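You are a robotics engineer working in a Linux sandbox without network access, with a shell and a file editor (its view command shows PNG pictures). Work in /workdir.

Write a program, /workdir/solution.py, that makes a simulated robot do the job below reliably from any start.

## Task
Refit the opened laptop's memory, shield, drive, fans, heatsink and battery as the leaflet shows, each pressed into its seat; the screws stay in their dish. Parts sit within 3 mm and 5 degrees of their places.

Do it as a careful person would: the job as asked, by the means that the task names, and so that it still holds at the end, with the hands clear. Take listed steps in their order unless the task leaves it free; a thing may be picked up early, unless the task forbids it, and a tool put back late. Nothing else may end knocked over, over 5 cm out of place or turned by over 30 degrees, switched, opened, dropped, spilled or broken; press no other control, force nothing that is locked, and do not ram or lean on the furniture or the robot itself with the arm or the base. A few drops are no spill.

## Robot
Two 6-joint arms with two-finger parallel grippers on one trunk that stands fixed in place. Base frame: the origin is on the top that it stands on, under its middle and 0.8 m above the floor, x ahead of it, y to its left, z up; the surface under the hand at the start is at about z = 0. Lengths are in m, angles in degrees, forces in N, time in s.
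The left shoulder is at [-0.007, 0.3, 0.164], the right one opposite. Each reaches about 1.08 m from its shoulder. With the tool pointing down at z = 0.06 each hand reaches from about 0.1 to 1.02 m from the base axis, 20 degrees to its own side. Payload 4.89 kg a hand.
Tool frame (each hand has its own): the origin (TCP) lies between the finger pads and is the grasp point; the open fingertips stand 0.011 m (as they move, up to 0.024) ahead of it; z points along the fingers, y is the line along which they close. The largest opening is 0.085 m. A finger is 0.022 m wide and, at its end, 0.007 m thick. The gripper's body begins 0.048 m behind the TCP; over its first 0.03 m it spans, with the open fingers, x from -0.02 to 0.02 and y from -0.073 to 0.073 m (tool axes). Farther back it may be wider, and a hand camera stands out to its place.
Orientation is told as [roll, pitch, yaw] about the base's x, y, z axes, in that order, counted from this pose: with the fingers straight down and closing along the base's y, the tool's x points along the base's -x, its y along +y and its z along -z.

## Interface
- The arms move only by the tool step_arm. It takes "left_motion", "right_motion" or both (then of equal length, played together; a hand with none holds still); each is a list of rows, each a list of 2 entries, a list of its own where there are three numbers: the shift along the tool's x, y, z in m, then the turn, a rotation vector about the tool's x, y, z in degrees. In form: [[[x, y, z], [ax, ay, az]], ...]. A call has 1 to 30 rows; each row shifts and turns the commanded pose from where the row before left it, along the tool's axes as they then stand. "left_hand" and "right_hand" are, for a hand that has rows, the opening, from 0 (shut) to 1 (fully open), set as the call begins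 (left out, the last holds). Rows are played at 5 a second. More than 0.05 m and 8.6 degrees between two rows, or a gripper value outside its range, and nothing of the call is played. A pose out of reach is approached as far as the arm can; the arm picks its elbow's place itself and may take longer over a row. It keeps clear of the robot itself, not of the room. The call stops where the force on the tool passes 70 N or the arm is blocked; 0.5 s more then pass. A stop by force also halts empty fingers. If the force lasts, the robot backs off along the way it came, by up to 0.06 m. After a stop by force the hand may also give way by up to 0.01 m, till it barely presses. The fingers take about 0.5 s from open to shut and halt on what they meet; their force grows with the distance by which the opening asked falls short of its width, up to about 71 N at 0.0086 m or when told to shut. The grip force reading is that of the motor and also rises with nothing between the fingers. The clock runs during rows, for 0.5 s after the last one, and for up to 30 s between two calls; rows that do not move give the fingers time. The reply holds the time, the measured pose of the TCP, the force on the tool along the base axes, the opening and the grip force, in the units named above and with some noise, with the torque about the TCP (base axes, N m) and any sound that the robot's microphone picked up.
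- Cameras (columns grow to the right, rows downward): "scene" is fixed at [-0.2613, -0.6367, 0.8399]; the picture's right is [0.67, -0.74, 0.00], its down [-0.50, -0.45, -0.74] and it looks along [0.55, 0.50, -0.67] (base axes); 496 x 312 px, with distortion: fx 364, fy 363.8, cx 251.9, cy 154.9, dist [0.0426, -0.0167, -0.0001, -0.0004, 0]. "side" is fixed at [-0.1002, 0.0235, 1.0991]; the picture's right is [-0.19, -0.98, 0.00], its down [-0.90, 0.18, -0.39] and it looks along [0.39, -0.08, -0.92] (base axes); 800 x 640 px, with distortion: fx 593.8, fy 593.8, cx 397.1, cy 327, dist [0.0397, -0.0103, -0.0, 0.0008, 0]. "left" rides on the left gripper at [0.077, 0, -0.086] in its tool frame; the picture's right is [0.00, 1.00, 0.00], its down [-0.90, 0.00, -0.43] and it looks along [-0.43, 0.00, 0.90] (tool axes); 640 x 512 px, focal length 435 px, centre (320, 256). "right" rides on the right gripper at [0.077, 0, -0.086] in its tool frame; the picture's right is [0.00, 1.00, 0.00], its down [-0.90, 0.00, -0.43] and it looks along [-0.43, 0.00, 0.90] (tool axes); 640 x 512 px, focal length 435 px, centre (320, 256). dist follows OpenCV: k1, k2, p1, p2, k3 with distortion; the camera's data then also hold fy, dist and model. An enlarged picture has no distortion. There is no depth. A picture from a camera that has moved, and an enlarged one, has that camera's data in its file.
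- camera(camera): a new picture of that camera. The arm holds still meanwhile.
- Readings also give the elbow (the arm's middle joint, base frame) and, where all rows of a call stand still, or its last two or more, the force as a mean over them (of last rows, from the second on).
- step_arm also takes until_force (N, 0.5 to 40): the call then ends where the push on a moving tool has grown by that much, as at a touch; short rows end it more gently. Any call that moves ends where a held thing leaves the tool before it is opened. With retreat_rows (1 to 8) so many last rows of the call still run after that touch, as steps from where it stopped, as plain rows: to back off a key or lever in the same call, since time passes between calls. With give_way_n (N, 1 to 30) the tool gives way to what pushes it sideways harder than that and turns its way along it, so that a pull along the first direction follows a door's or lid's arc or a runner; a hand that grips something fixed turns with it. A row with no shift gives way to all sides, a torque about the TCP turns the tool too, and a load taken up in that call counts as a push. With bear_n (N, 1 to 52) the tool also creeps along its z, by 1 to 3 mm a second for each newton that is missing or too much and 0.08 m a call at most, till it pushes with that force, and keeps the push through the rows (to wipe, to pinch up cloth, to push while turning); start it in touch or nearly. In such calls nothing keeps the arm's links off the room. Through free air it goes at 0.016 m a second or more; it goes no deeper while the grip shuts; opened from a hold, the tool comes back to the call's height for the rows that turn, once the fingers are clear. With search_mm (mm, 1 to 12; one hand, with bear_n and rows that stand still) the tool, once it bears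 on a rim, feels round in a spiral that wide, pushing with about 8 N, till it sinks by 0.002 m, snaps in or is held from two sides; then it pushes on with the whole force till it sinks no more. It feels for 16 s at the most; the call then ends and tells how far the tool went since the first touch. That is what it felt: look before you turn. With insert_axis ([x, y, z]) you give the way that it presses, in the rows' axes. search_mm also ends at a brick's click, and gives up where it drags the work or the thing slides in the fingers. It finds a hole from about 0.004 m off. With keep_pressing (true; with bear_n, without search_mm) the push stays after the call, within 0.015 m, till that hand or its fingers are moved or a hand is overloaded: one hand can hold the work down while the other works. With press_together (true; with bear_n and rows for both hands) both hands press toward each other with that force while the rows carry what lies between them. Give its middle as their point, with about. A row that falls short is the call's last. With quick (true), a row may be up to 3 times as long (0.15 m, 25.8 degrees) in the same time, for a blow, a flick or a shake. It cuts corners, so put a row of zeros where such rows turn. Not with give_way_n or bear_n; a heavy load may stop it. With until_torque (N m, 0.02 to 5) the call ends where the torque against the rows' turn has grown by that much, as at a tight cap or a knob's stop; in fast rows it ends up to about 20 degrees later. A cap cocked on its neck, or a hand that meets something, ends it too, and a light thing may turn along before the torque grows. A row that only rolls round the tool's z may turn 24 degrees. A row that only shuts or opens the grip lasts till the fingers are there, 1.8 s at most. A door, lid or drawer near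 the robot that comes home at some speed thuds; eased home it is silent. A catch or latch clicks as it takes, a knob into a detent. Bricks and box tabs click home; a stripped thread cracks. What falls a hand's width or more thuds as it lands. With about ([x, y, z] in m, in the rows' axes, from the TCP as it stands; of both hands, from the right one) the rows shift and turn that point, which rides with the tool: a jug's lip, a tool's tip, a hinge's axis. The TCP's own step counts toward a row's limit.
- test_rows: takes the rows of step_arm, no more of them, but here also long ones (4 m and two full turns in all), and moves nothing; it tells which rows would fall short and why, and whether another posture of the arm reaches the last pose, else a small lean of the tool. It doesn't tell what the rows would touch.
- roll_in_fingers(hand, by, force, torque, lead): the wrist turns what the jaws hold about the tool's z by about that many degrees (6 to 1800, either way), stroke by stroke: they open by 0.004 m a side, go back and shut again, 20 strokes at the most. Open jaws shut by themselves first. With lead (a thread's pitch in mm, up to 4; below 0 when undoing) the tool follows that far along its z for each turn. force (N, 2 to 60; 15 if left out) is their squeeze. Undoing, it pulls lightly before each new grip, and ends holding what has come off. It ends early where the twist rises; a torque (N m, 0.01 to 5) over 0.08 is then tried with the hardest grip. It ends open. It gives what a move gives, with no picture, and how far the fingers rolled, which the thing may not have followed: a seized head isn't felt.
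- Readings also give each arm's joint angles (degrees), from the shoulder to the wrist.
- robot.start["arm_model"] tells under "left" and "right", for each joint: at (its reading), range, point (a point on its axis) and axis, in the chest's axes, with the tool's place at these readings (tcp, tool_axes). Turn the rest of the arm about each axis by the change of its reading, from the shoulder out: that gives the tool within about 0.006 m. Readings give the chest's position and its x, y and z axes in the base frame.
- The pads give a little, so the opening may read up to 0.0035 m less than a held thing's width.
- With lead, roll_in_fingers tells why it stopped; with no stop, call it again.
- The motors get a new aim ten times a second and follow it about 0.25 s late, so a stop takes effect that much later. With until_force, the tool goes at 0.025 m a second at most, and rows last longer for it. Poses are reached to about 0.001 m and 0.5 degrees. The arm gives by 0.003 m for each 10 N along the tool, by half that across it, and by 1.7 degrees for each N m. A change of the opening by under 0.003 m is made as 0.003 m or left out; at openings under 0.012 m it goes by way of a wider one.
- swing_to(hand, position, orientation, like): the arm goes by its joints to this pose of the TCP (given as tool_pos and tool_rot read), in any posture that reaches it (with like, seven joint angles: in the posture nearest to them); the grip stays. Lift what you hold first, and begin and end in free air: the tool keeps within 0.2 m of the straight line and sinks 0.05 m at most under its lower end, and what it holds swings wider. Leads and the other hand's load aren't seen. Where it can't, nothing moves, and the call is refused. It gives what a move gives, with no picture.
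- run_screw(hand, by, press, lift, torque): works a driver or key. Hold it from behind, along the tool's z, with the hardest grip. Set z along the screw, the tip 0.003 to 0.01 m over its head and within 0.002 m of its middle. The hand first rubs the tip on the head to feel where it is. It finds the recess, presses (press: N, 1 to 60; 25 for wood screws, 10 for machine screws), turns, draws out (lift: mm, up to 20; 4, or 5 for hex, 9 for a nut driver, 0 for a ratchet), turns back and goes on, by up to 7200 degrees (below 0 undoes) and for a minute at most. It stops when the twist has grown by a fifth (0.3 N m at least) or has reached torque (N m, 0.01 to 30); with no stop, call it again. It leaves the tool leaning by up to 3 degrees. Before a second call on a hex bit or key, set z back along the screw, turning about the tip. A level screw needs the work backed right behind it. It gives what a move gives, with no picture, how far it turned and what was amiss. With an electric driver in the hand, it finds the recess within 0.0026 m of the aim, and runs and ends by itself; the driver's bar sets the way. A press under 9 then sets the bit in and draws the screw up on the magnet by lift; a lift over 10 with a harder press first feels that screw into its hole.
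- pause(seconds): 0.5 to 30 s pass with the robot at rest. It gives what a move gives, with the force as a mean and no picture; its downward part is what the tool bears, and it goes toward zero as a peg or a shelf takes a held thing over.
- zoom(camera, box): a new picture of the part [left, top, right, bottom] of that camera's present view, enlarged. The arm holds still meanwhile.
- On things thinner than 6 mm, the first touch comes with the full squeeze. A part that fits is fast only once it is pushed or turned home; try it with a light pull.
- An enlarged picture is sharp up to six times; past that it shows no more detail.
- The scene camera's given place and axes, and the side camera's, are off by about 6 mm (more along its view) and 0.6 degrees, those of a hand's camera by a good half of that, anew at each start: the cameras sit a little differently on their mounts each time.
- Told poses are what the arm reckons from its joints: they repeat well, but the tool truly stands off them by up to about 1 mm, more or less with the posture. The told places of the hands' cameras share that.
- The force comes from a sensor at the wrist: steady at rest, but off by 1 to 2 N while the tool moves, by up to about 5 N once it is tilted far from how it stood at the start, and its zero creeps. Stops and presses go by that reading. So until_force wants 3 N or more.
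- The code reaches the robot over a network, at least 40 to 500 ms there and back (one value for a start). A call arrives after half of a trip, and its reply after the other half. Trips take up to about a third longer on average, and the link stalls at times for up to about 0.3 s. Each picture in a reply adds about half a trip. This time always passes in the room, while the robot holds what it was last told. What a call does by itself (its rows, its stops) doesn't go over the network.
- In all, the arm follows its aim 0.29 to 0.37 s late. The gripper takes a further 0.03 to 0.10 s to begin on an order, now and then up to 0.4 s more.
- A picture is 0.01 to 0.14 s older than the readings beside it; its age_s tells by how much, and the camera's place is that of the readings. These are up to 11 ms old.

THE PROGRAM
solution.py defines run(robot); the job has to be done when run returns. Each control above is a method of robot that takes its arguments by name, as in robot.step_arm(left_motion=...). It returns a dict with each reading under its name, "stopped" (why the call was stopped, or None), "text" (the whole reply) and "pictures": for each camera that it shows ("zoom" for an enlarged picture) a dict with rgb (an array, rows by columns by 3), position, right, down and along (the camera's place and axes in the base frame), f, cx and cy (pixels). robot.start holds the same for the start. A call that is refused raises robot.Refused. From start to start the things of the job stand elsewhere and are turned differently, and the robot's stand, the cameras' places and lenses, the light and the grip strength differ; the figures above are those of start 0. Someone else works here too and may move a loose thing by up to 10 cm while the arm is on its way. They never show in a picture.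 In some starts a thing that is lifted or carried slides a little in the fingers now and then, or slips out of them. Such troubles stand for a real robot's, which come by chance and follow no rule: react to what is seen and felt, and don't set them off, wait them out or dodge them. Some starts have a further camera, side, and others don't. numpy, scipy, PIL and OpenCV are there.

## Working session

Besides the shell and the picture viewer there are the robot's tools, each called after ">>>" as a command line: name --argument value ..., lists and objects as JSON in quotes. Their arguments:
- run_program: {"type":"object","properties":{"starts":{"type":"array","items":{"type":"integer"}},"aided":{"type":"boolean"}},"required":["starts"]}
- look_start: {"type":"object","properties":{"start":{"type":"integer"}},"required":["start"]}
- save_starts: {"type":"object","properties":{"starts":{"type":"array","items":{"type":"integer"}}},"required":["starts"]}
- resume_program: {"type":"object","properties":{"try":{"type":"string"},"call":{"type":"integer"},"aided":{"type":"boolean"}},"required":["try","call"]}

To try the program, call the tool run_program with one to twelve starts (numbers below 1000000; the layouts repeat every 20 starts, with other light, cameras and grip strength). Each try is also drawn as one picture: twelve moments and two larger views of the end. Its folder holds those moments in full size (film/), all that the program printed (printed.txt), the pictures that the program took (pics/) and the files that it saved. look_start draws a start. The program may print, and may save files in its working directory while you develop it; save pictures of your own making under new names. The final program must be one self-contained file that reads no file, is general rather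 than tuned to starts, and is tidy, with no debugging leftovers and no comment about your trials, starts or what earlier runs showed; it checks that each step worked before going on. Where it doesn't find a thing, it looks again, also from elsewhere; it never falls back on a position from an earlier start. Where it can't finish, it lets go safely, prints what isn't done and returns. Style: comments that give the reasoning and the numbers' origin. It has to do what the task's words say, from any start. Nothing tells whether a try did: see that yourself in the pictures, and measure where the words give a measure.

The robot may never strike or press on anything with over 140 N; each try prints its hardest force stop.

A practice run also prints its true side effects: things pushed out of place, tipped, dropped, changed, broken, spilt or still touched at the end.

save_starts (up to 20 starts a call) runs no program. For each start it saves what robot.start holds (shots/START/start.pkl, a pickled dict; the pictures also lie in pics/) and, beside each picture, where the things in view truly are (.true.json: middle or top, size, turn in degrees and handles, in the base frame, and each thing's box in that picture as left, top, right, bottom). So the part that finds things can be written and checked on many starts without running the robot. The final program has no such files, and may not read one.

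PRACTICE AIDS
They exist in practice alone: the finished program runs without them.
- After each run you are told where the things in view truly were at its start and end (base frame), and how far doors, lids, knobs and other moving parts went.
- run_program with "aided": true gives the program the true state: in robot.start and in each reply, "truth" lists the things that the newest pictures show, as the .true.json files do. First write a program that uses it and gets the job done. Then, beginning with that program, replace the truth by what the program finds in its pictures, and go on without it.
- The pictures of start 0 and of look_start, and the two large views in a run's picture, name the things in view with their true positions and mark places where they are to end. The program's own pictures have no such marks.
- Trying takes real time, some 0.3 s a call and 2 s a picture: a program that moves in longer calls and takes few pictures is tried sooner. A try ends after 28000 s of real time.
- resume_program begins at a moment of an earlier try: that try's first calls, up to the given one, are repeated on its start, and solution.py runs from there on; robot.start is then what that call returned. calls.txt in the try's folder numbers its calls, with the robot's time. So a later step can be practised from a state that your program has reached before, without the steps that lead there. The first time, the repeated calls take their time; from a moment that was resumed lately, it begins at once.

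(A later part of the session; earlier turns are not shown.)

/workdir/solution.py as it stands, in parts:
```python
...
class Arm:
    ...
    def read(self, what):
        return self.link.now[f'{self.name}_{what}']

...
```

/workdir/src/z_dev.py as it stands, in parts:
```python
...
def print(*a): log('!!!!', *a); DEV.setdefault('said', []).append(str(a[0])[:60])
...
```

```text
truly, at the start (base frame, m): memory module middle [0.235, 0.12, 0.016], turned -90.0 degrees; memory shield middle [0.17, 0.12, 0.013], turned -90.0 degrees; teal ssd middle [0.203, 0.025, 0.016], turned 0.0 degrees; brown cooling fan middle [0.191, 0.317, 0.018], turned -90.0 degrees; black cooling fan middle [0.195, 0.227, 0.018], turned -90.0 degrees; heatsink middle [0.342, 0.181, 0.016], turned -90.0 degrees; laptop battery middle [0.548, -0.434, 0.003], turned 95.0 degrees; keyboard ribbon cable middle [0.338, -0.314, 0.009], turned to -0.0 degrees (shut 0.0, open 50.0); touchpad ribbon cable middle [0.338, -0.276, 0.009], turned to -0.0 degrees (shut 0.0, open 50.0); backlight ribbon cable middle [0.326, -0.339, 0.01], turned to -0.0 degrees (shut 0.0, open 50.0); sensor ribbon cable middle [0.327, -0.35, 0.01], turned to -0.0 degrees (shut 0.0, open 50.0); usb board ribbon cable middle [0.331, -0.38, 0.009], turned to -0.0 degrees (shut 0.0, open 50.0); keyboard connector latch middle [0.314, -0.314, 0.012], turned to -0.0 degrees (shut 0.0, open 90.0); red antenna lead middle [0.362, -0.503, 0.045], turned to 150.0 degrees (shut 0.0, open 150.0); audio board ribbon cable middle [0.325, -0.217, 0.01], turned to -0.0 degrees (shut 0.0, open 50.0); laptop lid middle [0.299, -0.3, 0.003], turned to -0.0 degrees (shut 0.0, open 135.0)
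truly, at the end (base frame, m): memory module middle [0.228, -0.269, 0.012], turned -90.0 degrees; memory shield middle [0.226, -0.269, 0.012], turned -90.0 degrees; teal ssd middle [0.19, -0.304, 0.012], turned -90.0 degrees; brown cooling fan middle [0.272, -0.183, 0.011], turned -91.0 degrees; black cooling fan middle [0.275, -0.408, 0.011], turned -90.0 degrees; heatsink middle [0.263, -0.3, 0.012], turned -90.0 degrees; laptop battery middle [0.36, -0.302, 0.013], turned -91.0 degrees; keyboard ribbon cable middle [0.339, -0.314, 0.009], turned to -0.0 degrees (shut 0.0, open 50.0); touchpad ribbon cable middle [0.339, -0.277, 0.009], turned to 0.0 degrees (shut 0.0, open 50.0); keyboard connector latch middle [0.316, -0.314, 0.012], turned to -0.0 degrees (shut 0.0, open 90.0); backlight ribbon cable middle [0.327, -0.34, 0.01], turned to -0.0 degrees (shut 0.0, open 50.0); touchpad connector latch middle [0.315, -0.277, 0.012], turned to -0.0 degrees (shut 0.0, open 90.0); backlight connector latch middle [0.316, -0.34, 0.012], turned to -0.0 degrees (shut 0.0, open 90.0); sensor ribbon cable middle [0.328, -0.35, 0.01], turned to -0.0 degrees (shut 0.0, open 50.0); sensor connector latch middle [0.316, -0.35, 0.012], turned to -0.0 degrees (shut 0.0, open 90.0); laptop lid middle [0.3, -0.3, 0.003], turned to -0.0 degrees (shut 0.0, open 135.0)
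truly, parts that move: keyboard ribbon cable turns from 0 (shut) to 50 (open) degrees: -0 at the start, -0 to -0 on the way, -0 at the end; touchpad ribbon cable turns from 0 (shut) to 50 (open) degrees: -0 at the start, -0 to -0 on the way, 0 at the end; backlight ribbon cable turns from 0 (shut) to 50 (open) degrees: -0 at the start, -0 to -0 on the way, -0 at the end; sensor ribbon cable turns from 0 (shut) to 50 (open) degrees: -0 at the start, -0 to -0 on the way, -0 at the end; usb board ribbon cable turns from 0 (shut) to 50 (open) degrees: -0 at the start, -0 to -0 on the way, -0 at the end; keyboard connector latch turns from 0 (shut) to 90 (open) degrees: -0 at the start, -0 to -0 on the way, -0 at the end; red antenna lead turns from 0 (shut) to 150 (open) degrees: 150 at the start, 150 to 150 on the way, 150 at the end; audio board ribbon cable turns from 0 (shut) to 50 (open) degrees: -0 at the start, -0 to -0 on the way, -0 at the end
battery: the battery does not show in the hand as it was taken
All parts are refitted.

start 87: the program ran to its end; ended at 967 s after 479 calls; force stops 0; side effects: none; picture: runs/114_start87/film.png
truly, at the start (base frame, m): memory module middle [0.235, 0.12, 0.016], turned -90.0 degrees; memory shield middle [0.17, 0.12, 0.013], turned -90.0 degrees; teal ssd middle [0.203, 0.025, 0.016], turned 0.0 degrees; brown cooling fan middle [0.191, 0.317, 0.018], turned -90.0 degrees; black cooling fan middle [0.195, 0.227, 0.018], turned -90.0 degrees; heatsink middle [0.342, 0.181, 0.016], turned -90.0 degrees; laptop battery middle [0.474, -0.43, 0.005], turned -90.0 degrees; bit magnetiser middle [0.435, -0.021, 0.01], turned -90.0 degrees; laptop leaflet middle [0.585, -0.047, 0.133], turned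 -89.0 degrees; red screwdriver middle [0.33, -0.062, 0.007], turned 98.0 degrees; drive tester middle [0.59, -0.66, 0.012], turned -90.0 degrees; test button middle [0.584, -0.693, 0.026], slid to -0.0 (shut 0.0, open 0.002); laptop parts rest middle [0.265, 0.175, 0.008], turned -90.0 degrees; white antenna lead middle [0.271, -0.104, 0.005], turned to 0.0 degrees (shut 0.0, open 150.0); red antenna lead middle [0.362, -0.503, 0.045], turned to 150.0 degrees (shut 0.0, open 150.0); drive tester cord middle [0.696, -0.758, 0.026]
truly, at the end (base frame, m): memory module middle [0.227, -0.269, 0.012], turned -89.0 degrees; memory shield middle [0.224, -0.269, 0.012], turned -91.0 degrees; teal ssd middle [0.189, -0.303, 0.012], turned -90.0 degrees; brown cooling fan middle [0.271, -0.183, 0.011], turned -91.0 degrees; black cooling fan middle [0.274, -0.408, 0.011], turned -90.0 degrees; heatsink middle [0.262, -0.3, 0.012], turned -90.0 degrees; laptop battery middle [0.359, -0.302, 0.013], turned -90.0 degrees; keyboard ribbon cable middle [0.338, -0.314, 0.009], turned to 0.0 degrees (shut 0.0, open 50.0); touchpad ribbon cable middle [0.337, -0.276, 0.009], turned to -0.0 degrees (shut 0.0, open 50.0); keyboard connector latch middle [0.314, -0.314, 0.012], turned to -0.0 degrees (shut 0.0, open 90.0); backlight ribbon cable middle [0.326, -0.339, 0.01], turned to -0.0 degrees (shut 0.0, open 50.0); touchpad connector latch middle [0.314, -0.276, 0.012], turned to -0.0 degrees (shut 0.0, open 90.0); backlight connector latch middle [0.315, -0.339, 0.012], turned to -0.0 degrees (shut 0.0, open 90.0); sensor ribbon cable middle [0.327, -0.35, 0.01], turned to -0.0 degrees (shut 0.0, open 50.0); sensor connector latch middle [0.315, -0.35, 0.012], turned to -0.0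 degrees (shut 0.0, open 90.0); laptop lid middle [0.299, -0.3, 0.003], turned to -0.0 degrees (shut 0.0, open 135.0)
truly, parts that move: test button slides from 0 (shut) to 2 (open) mm: -0 at the start, -0 to -0 on the way, -0 at the end; white antenna lead turns from 0 (shut) to 150 (open) degrees: 0 at the start, 0 to 0 on the way, 0 at the end; red antenna lead turns from 0 (shut) to 150 (open) degrees: 150 at the start, 150 to 150 on the way, 150 at the end; right fan wheel turns from 0 (shut) to 360 (open) degrees: -0 at the start, -0.1 to 0.4 on the way, 0.4 at the end; tweezers leg turns from 0 (shut) to 3 (open) degrees: -0 at the start, -0 to -0 on the way, -0 at the end; syringe plunger slides from 0 (shut) to 30 (open) mm: 0 at the start, 0 to 0 on the way, 0 at the end; laptop power button slides from 0 (shut) to 1 (open) mm: -0 at the start, -0 to -0 on the way, -0 at the end; left fan wheel turns from 0 (shut) to 360 (open) degrees: 0 at the start, -0.2 to 0 on the way, -0.1 at the end
All parts are refitted.

start 88: the program ran to its end; ended at 1204 s after 532 calls; force stops 0; side effects: none; picture: runs/114_start88/film.png
truly, at the start (base frame, m): memory module middle [0.229, 0.121, 0.016], turned -90.0 degrees; memory shield middle [0.163, 0.122, 0.013], turned -90.0 degrees; teal ssd middle [0.196, 0.026, 0.016], turned 0.0 degrees; brown cooling fan middle [0.186, 0.319, 0.018], turned -90.0 degrees; black cooling fan middle [0.189, 0.228, 0.018], turned -90.0 degrees; heatsink middle [0.336, 0.181, 0.016], turned -90.0 degrees; laptop battery middle [0.474, -0.43, 0.005], turned -90.0 degrees; bit magnetiser middle [0.435, -0.021, 0.01], turned -90.0 degrees; red screwdriver middle [0.33, -0.062, 0.007], turned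 98.0 degrees; laptop leaflet middle [0.585, -0.059, 0.133], turned -90.0 degrees; white antenna lead middle [0.271, -0.104, 0.005], turned to 0.0 degrees (shut 0.0, open 150.0); laptop parts rest middle [0.259, 0.176, 0.008], turned -90.0 degrees; drive tester middle [0.59, -0.66, 0.012], turned -90.0 degrees; test button middle [0.584, -0.693, 0.026], slid to -0.0 (shut 0.0, open 0.002); audio board ribbon cable middle [0.325, -0.217, 0.01], turned to -0.0 degrees (shut 0.0, open 50.0); drive tester plug middle [0.728, -0.8, 0.15], turned -90.0 degrees
truly, at the end (base frame, m): memory module middle [0.227, -0.269, 0.012], turned -89.0 degrees; memory shield middle [0.224, -0.269, 0.012], turned -89.0 degrees; teal ssd middle [0.189, -0.303, 0.012], turned -90.0 degrees; brown cooling fan middle [0.271, -0.182, 0.011], turned -91.0 degrees; black cooling fan middle [0.274, -0.408, 0.011], turned -89.0 degrees; heatsink middle [0.262, -0.3, 0.012], turned -90.0 degrees; laptop battery middle [0.359, -0.302, 0.013], turned -90.0 degrees; keyboard ribbon cable middle [0.338, -0.314, 0.009], turned to -0.0 degrees (shut 0.0, open 50.0); touchpad ribbon cable middle [0.337, -0.276, 0.009], turned to -0.0 degrees (shut 0.0, open 50.0); keyboard connector latch middle [0.314, -0.314, 0.012], turned to -0.0 degrees (shut 0.0, open 90.0); backlight ribbon cable middle [0.326, -0.339, 0.01], turned to -0.0 degrees (shut 0.0, open 50.0); touchpad connector latch middle [0.314, -0.276, 0.012], turned to -0.0 degrees (shut 0.0, open 90.0); backlight connector latch middle [0.315, -0.339, 0.012], turned to -0.0 degrees (shut 0.0, open 90.0); sensor ribbon cable middle [0.327, -0.35, 0.01], turned to -0.0 degrees (shut 0.0, open 50.0); sensor connector latch middle [0.315, -0.35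, 0.012], turned to -0.0 degrees (shut 0.0, open 90.0); laptop lid middle [0.299, -0.3, 0.003], turned to -0.0 degrees (shut 0.0, open 135.0)
truly, parts that move: white antenna lead turns from 0 (shut) to 150 (open) degrees: 0 at the start, 0 to 0 on the way, 0 at the end; test button slides from 0 (shut) to 2 (open) mm: -0 at the start, -0 to -0 on the way, -0 at the end; audio board ribbon cable turns from 0 (shut) to 50 (open) degrees: -0 at the start, -0 to -0 on the way, -0 at the end; right fan wheel turns from 0 (shut) to 360 (open) degrees: -0 at the start, -0.8 to 0.1 on the way, 0 at the end; tweezers leg turns from 0 (shut) to 3 (open) degrees: -0 at the start, -0 to -0 on the way, -0 at the end; left fan wheel turns from 0 (shut) to 360 (open) degrees: 0 at the start, -0.2 to 0 on the way, -0.1 at the end; touchpad ribbon cable turns from 0 (shut) to 50 (open) degrees: -0 at the start, -0 to -0 on the way, -0 at the end; keyboard connector latch turns from 0 (shut) to 90 (open) degrees: -0 at the start, -0 to -0 on the way, -0 at the end
heatsink: the heatsink is not between the fingers
battery: the fingers find no room beside the battery
All parts are refitted.

start 89: the program ran to its end; ended at 1111 s after 625 calls; force stops 0; side effects: none; picture: runs/114_start89/film.png
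truly, at the start (base frame, m): memory module middle [0.235, 0.12, 0.016], turned -90.0 degrees; memory shield middle [0.17, 0.12, 0.013], turned -90.0 degrees; teal ssd middle [0.203, 0.025, 0.016], turned 0.0 degrees; brown cooling fan middle [0.191, 0.317, 0.018], turned -90.0 degrees; black cooling fan middle [0.195, 0.227, 0.018], turned -90.0 degrees; heatsink middle [0.342, 0.181, 0.016], turned -90.0 degrees; laptop battery middle [0.474, -0.43, 0.005], turned -90.0 degrees; red antenna lead middle [0.362, -0.503, 0.045], turned to 150.0 degrees (shut 0.0, open 150.0); usb board ribbon cable middle [0.331, -0.38, 0.009], turned to -0.0 degrees (shut 0.0, open 50.0); sensor ribbon cable middle [0.327, -0.35, 0.01], turned to -0.0 degrees (shut 0.0, open 50.0); keyboard ribbon cable middle [0.338, -0.314, 0.009], turned to -0.0 degrees (shut 0.0, open 50.0); backlight ribbon cable middle [0.326, -0.339, 0.01], turned to -0.0 degrees (shut 0.0, open 50.0); usb board connector latch middle [0.314, -0.379, 0.012], turned to -0.0 degrees (shut 0.0, open 90.0); keyboard connector latch middle [0.314, -0.314, 0.012], turned to -0.0 degrees (shut 0.0, open 90.0); touchpad ribbon cable middle [0.338, -0.276, 0.009], turned to -0.0 degrees (shut 0.0, open 50.0); laptop lid middle [0.299, -0.3, 0.003], turned to -0.0 degrees (shut 0.0, open 135.0)
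truly, at the end (base frame, m): memory module middle [0.227, -0.269, 0.012], turned -91.0 degrees; memory shield middle [0.224, -0.269, 0.012], turned -90.0 degrees; teal ssd middle [0.189, -0.303, 0.012], turned -90.0 degrees; brown cooling fan middle [0.271, -0.182, 0.011], turned -91.0 degrees; black cooling fan middle [0.274, -0.408, 0.011], turned -89.0 degrees; heatsink middle [0.262, -0.3, 0.012], turned -90.0 degrees; laptop battery middle [0.359, -0.302, 0.013], turned -91.0 degrees; keyboard ribbon cable middle [0.338, -0.314, 0.009], turned to 0.0 degrees (shut 0.0, open 50.0); touchpad ribbon cable middle [0.338, -0.276, 0.009], turned to -0.0 degrees (shut 0.0, open 50.0); keyboard connector latch middle [0.315, -0.314, 0.012], turned to -0.0 degrees (shut 0.0, open 90.0); backlight ribbon cable middle [0.326, -0.339, 0.01], turned to -0.0 degrees (shut 0.0, open 50.0); touchpad connector latch middle [0.314, -0.276, 0.012], turned to -0.0 degrees (shut 0.0, open 90.0); backlight connector latch middle [0.315, -0.339, 0.012], turned to -0.0 degrees (shut 0.0, open 90.0); sensor ribbon cable middle [0.327, -0.35, 0.01], turned to -0.0 degrees (shut 0.0, open 50.0); laptop lid middle [0.299, -0.3, 0.003], turned to -0.0 degrees (shut 0.0, open 135.0); usb board ribbon cable middle [0.331, -0.38, 0.009], turned to -0.0 degrees (shut 0.0, open 50.0)
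truly, parts that move: red antenna lead turns from 0 (shut) to 150 (open) degrees: 150 at the start, 150 to 150 on the way, 150 at the end; usb board ribbon cable turns from 0 (shut) to 50 (open) degrees: -0 at the start, -0 to -0 on the way, -0 at the end; sensor ribbon cable turns from 0 (shut) to 50 (open) degrees: -0 at the start, -0 to -0 on the way, -0 at the end; keyboard ribbon cable turns from 0 (shut) to 50 (open) degrees: -0 at the start, -0 to -0 on the way, 0 at the end; backlight ribbon cable turns from 0 (shut) to 50 (open) degrees: -0 at the start, -0 to -0 on the way, -0 at the end; usb board connector latch turns from 0 (shut) to 90 (open) degrees: -0 at the start, -0 to -0 on the way, -0 at the end; keyboard connector latch turns from 0 (shut) to 90 (open) degrees: -0 at the start, -0 to -0 on the way, -0 at the end; touchpad ribbon cable turns from 0 (shut) to 50 (open) degrees: -0 at the start, -0 to -0 on the way, -0 at the end
black fan: the black fan is not between the fingers
black fan: the black fan is not between the fingers
black fan: the black fan is not between the fingers
heatsink: the heatsink is not between the fingers
battery: the battery is not between the fingers
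All parts are refitted.

start 92: the program ran to its end; ended at 1046 s after 545 calls; force stops 0; side effects: none; picture: runs/114_start92/film.png
truly, at the start (base frame, m): memory module middle [0.281, 0.48, 0.016], turned -89.0 degrees; memory shield middle [0.216, 0.479, 0.013], turned -89.0 degrees; teal ssd middle [0.251, 0.385, 0.016], turned 1.0 degrees; brown cooling fan middle [0.233, 0.677, 0.018], turned -89.0 degrees; black cooling fan middle [0.239, 0.586, 0.018], turned -89.0 degrees; heatsink middle [0.387, 0.543, 0.016], turned -89.0 degrees; laptop battery middle [0.524, -0.08, 0.005], turned -90.0 degrees; keyboard ribbon cable middle [0.388, 0.036, 0.009], turned to -0.0 degrees (shut 0.0, open 50.0); red antenna lead middle [0.412, -0.153, 0.045], turned to 150.0 degrees (shut 0.0, open 150.0); sensor ribbon cable middle [0.377, 0.0, 0.01], turned to -0.0 degrees (shut 0.0, open 50.0); backlight ribbon cable middle [0.376, 0.011, 0.01], turned to -0.0 degrees (shut 0.0, open 50.0); usb board ribbon cable middle [0.381, -0.03, 0.009], turned to -0.0 degrees (shut 0.0, open 50.0); keyboard connector latch middle [0.365, 0.036, 0.012], turned to -0.0 degrees (shut 0.0, open 90.0); touchpad ribbon cable middle [0.388, 0.073, 0.009], turned to -0.0 degrees (shut 0.0, open 50.0); laptop lid middle [0.349, 0.05, 0.003], turned to -0.0 degrees (shut 0.0, open 135.0); opened laptop middle [0.348, 0.05, 0.012], turned -90.0 degrees
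truly, at the end (base frame, m): memory module middle [0.277, 0.081, 0.012], turned -91.0 degrees; memory shield middle [0.274, 0.081, 0.012], turned -90.0 degrees; teal ssd middle [0.239, 0.046, 0.012], turned -89.0 degrees; brown cooling fan middle [0.321, 0.167, 0.011], turned -91.0 degrees; black cooling fan middle [0.324, -0.058, 0.011], turned -89.0 degrees; heatsink middle [0.312, 0.05, 0.012], turned -90.0 degrees; laptop battery middle [0.409, 0.048, 0.013], turned -90.0 degrees; keyboard ribbon cable middle [0.388, 0.036, 0.009], turned to -0.0 degrees (shut 0.0, open 50.0); touchpad ribbon cable middle [0.387, 0.074, 0.009], turned to -0.0 degrees (shut 0.0, open 50.0); keyboard connector latch middle [0.364, 0.036, 0.012], turned to -0.0 degrees (shut 0.0, open 90.0); backlight ribbon cable middle [0.376, 0.011, 0.01], turned to 0.0 degrees (shut 0.0, open 50.0); touchpad connector latch middle [0.364, 0.074, 0.012], turned to -0.0 degrees (shut 0.0, open 90.0); backlight connector latch middle [0.365, 0.011, 0.012], turned to -0.0 degrees (shut 0.0, open 90.0); sensor ribbon cable middle [0.377, 0.0, 0.01], turned to -0.0 degrees (shut 0.0, open 50.0); sensor connector latch middle [0.365, 0.0, 0.012], turned to -0.0 degrees (shut 0.0, open 90.0); laptop lid middle [0.349, 0.05, 0.003], turned to -0.0 degrees (shut 0.0, open 135.0)
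truly, parts that move: keyboard ribbon cable turns from 0 (shut) to 50 (open) degrees: -0 at the start, -0 to -0 on the way, -0 at the end; red antenna lead turns from 0 (shut) to 150 (open) degrees: 150 at the start, 150 to 150 on the way, 150 at the end; sensor ribbon cable turns from 0 (shut) to 50 (open) degrees: -0 at the start, -0 to -0 on the way, -0 at the end; backlight ribbon cable turns from 0 (shut) to 50 (open) degrees: -0 at the start, -0 to -0 on the way, 0 at the end; usb board ribbon cable turns from 0 (shut) to 50 (open) degrees: -0 at the start, -0 to -0 on the way, 0 at the end; keyboard connector latch turns from 0 (shut) to 90 (open) degrees: -0 at the start, -0 to -0 on the way, -0 at the end; touchpad ribbon cable turns from 0 (shut) to 50 (open) degrees: -0 at the start, -0 to -0 on the way, -0 at the end; laptop lid turns from 0 (shut) to 135 (open) degrees: -0 at the start, -0 to -0 on the way, -0 at the end
battery: the battery is not between the fingers
All parts are refitted.

start 94: the program ran to its end; ended at 907 s after 494 calls; force stops 0; side effects: none; picture: runs/114_start94/film.png
truly, at the start (base frame, m): memory module middle [0.282, 0.471, 0.016], turned -89.0 degrees; memory shield middle [0.217, 0.47, 0.013], turned -89.0 degrees; teal ssd middle [0.252, 0.376, 0.016], turned 1.0 degrees; brown cooling fan middle [0.235, 0.667, 0.018], turned -89.0 degrees; black cooling fan middle [0.24, 0.577, 0.018], turned -89.0 degrees; heatsink middle [0.388, 0.533, 0.016], turned -89.0 degrees; laptop battery middle [0.524, -0.08, 0.005], turned -90.0 degrees; touchpad ribbon cable middle [0.388, 0.073, 0.009], turned to -0.0 degrees (shut 0.0, open 50.0); keyboard ribbon cable middle [0.388, 0.036, 0.009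], turned to -0.0 degrees (shut 0.0, open 50.0); touchpad connector latch middle [0.364, 0.074, 0.012], turned to -0.0 degrees (shut 0.0, open 90.0); keyboard connector latch middle [0.365, 0.036, 0.012], turned to -0.0 degrees (shut 0.0, open 90.0); audio board ribbon cable middle [0.375, 0.133, 0.01], turned to -0.0 degrees (shut 0.0, open 50.0); audio board connector latch middle [0.364, 0.131, 0.012], turned to -0.0 degrees (shut 0.0, open 90.0); backlight ribbon cable middle [0.376, 0.011, 0.01], turned to -0.0 degrees (shut 0.0, open 50.0); backlight connector latch middle [0.365, 0.011, 0.012], turned to -0.0 degrees (shut 0.0, open 90.0); sensor ribbon cable middle [0.377, 0.0, 0.01], turned to -0.0 degrees (shut 0.0, open 50.0)
truly, at the end (base frame, m): memory module middle [0.277, 0.081, 0.012], turned -90.0 degrees; memory shield middle [0.274, 0.081, 0.012], turned -90.0 degrees; teal ssd middle [0.239, 0.047, 0.012], turned -90.0 degrees; brown cooling fan middle [0.321, 0.168, 0.011], turned -91.0 degrees; black cooling fan middle [0.324, -0.058, 0.011], turned -90.0 degrees; heatsink middle [0.312, 0.05, 0.012], turned -90.0 degrees; laptop battery middle [0.409, 0.048, 0.013], turned -90.0 degrees; keyboard ribbon cable middle [0.388, 0.036, 0.009], turned to 0.0 degrees (shut 0.0, open 50.0); touchpad ribbon cable middle [0.388, 0.074, 0.009], turned to -0.0 degrees (shut 0.0, open 50.0); keyboard connector latch middle [0.365, 0.036, 0.012], turned to -0.0 degrees (shut 0.0, open 90.0); backlight ribbon cable middle [0.376, 0.011, 0.01], turned to -0.0 degrees (shut 0.0, open 50.0); touchpad connector latch middle [0.364, 0.074, 0.012], turned to -0.0 degrees (shut 0.0, open 90.0); backlight connector latch middle [0.365, 0.011, 0.012], turned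 to -0.0 degrees (shut 0.0, open 90.0); sensor ribbon cable middle [0.377, 0.0, 0.01], turned to -0.0 degrees (shut 0.0, open 50.0); sensor connector latch middle [0.365, 0.0, 0.012], turned to -0.0 degrees (shut 0.0, open 90.0); laptop lid middle [0.349, 0.05, 0.003], turned to -0.0 degrees (shut 0.0, open 135.0)
truly, parts that move: touchpad ribbon cable turns from 0 (shut) to 50 (open) degrees: -0 at the start, -0 to -0 on the way, -0 at the end; keyboard ribbon cable turns from 0 (shut) to 50 (open) degrees: -0 at the start, -0 to -0 on the way, 0 at the end; touchpad connector latch turns from 0 (shut) to 90 (open) degrees: -0 at the start, -0 to -0 on the way, -0 at the end; keyboard connector latch turns from 0 (shut) to 90 (open) degrees: -0 at the start, -0 to -0 on the way, -0 at the end; audio board ribbon cable turns from 0 (shut) to 50 (open) degrees: -0 at the start, -0 to -0 on the way, -0 at the end; audio board connector latch turns from 0 (shut) to 90 (open) degrees: -0 at the start, -0 to -0 on the way, -0 at the end; backlight ribbon cable turns from 0 (shut) to 50 (open) degrees: -0 at the start, -0 to -0 on the way, -0 at the end; backlight connector latch turns from 0 (shut) to 90 (open) degrees: -0 at the start, -0 to -0 on the way, -0 at the end
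battery: the fingers find no room beside the battery
All parts are refitted.
```

```bash
cd /workdir && cmp solution.py runs/114_start80/solution.py && echo "solution.py is the file of run 114"; grep -n -E "open\(|pickle|truth|DEV|imwrite|imread" solution.py; awk 'length>120' solution.py | wc -l
python3 - <<'EOF'
import glob,cv2,numpy as np,ast,re
# last hand-camera picture of each try
ims=[]
for d in sorted(glob.glob('runs/114_start*')):
    f=max((f for f in glob.glob(d+'/pics/*.png') if '000_' not in f),key=lambda f:int(f.split('/')[-1].split('_')[0]))
    im=cv2.resize(cv2.imread(f),(480,384),interpolation=cv2.INTER_AREA); cv2.putText(im,d[-7:],(5,22),0,0.7,(0,255,255),2); ims.append(im)
cv2.imwrite('v/a.png',np.vstack([np.hstack(ims[i:i+4]) for i in range(0,12,4)]))
src=open('solution.py').read(); t=ast.parse(src)
names={n.name for n in ast.walk(t) if isinstance(n,(ast.FunctionDef,ast.ClassDef))}|{x.id for n in t.body if isinstance(n,ast.Assign) for g in n.targets for x in ast.walk(g) if isinstance(x,ast.Name)}
print('named once only:',[n for n in names if len(re.findall(r'\b%s\b'%n,src))<2])
EOF
```

```text
solution.py is the file of run 114
0
named once only: []
```

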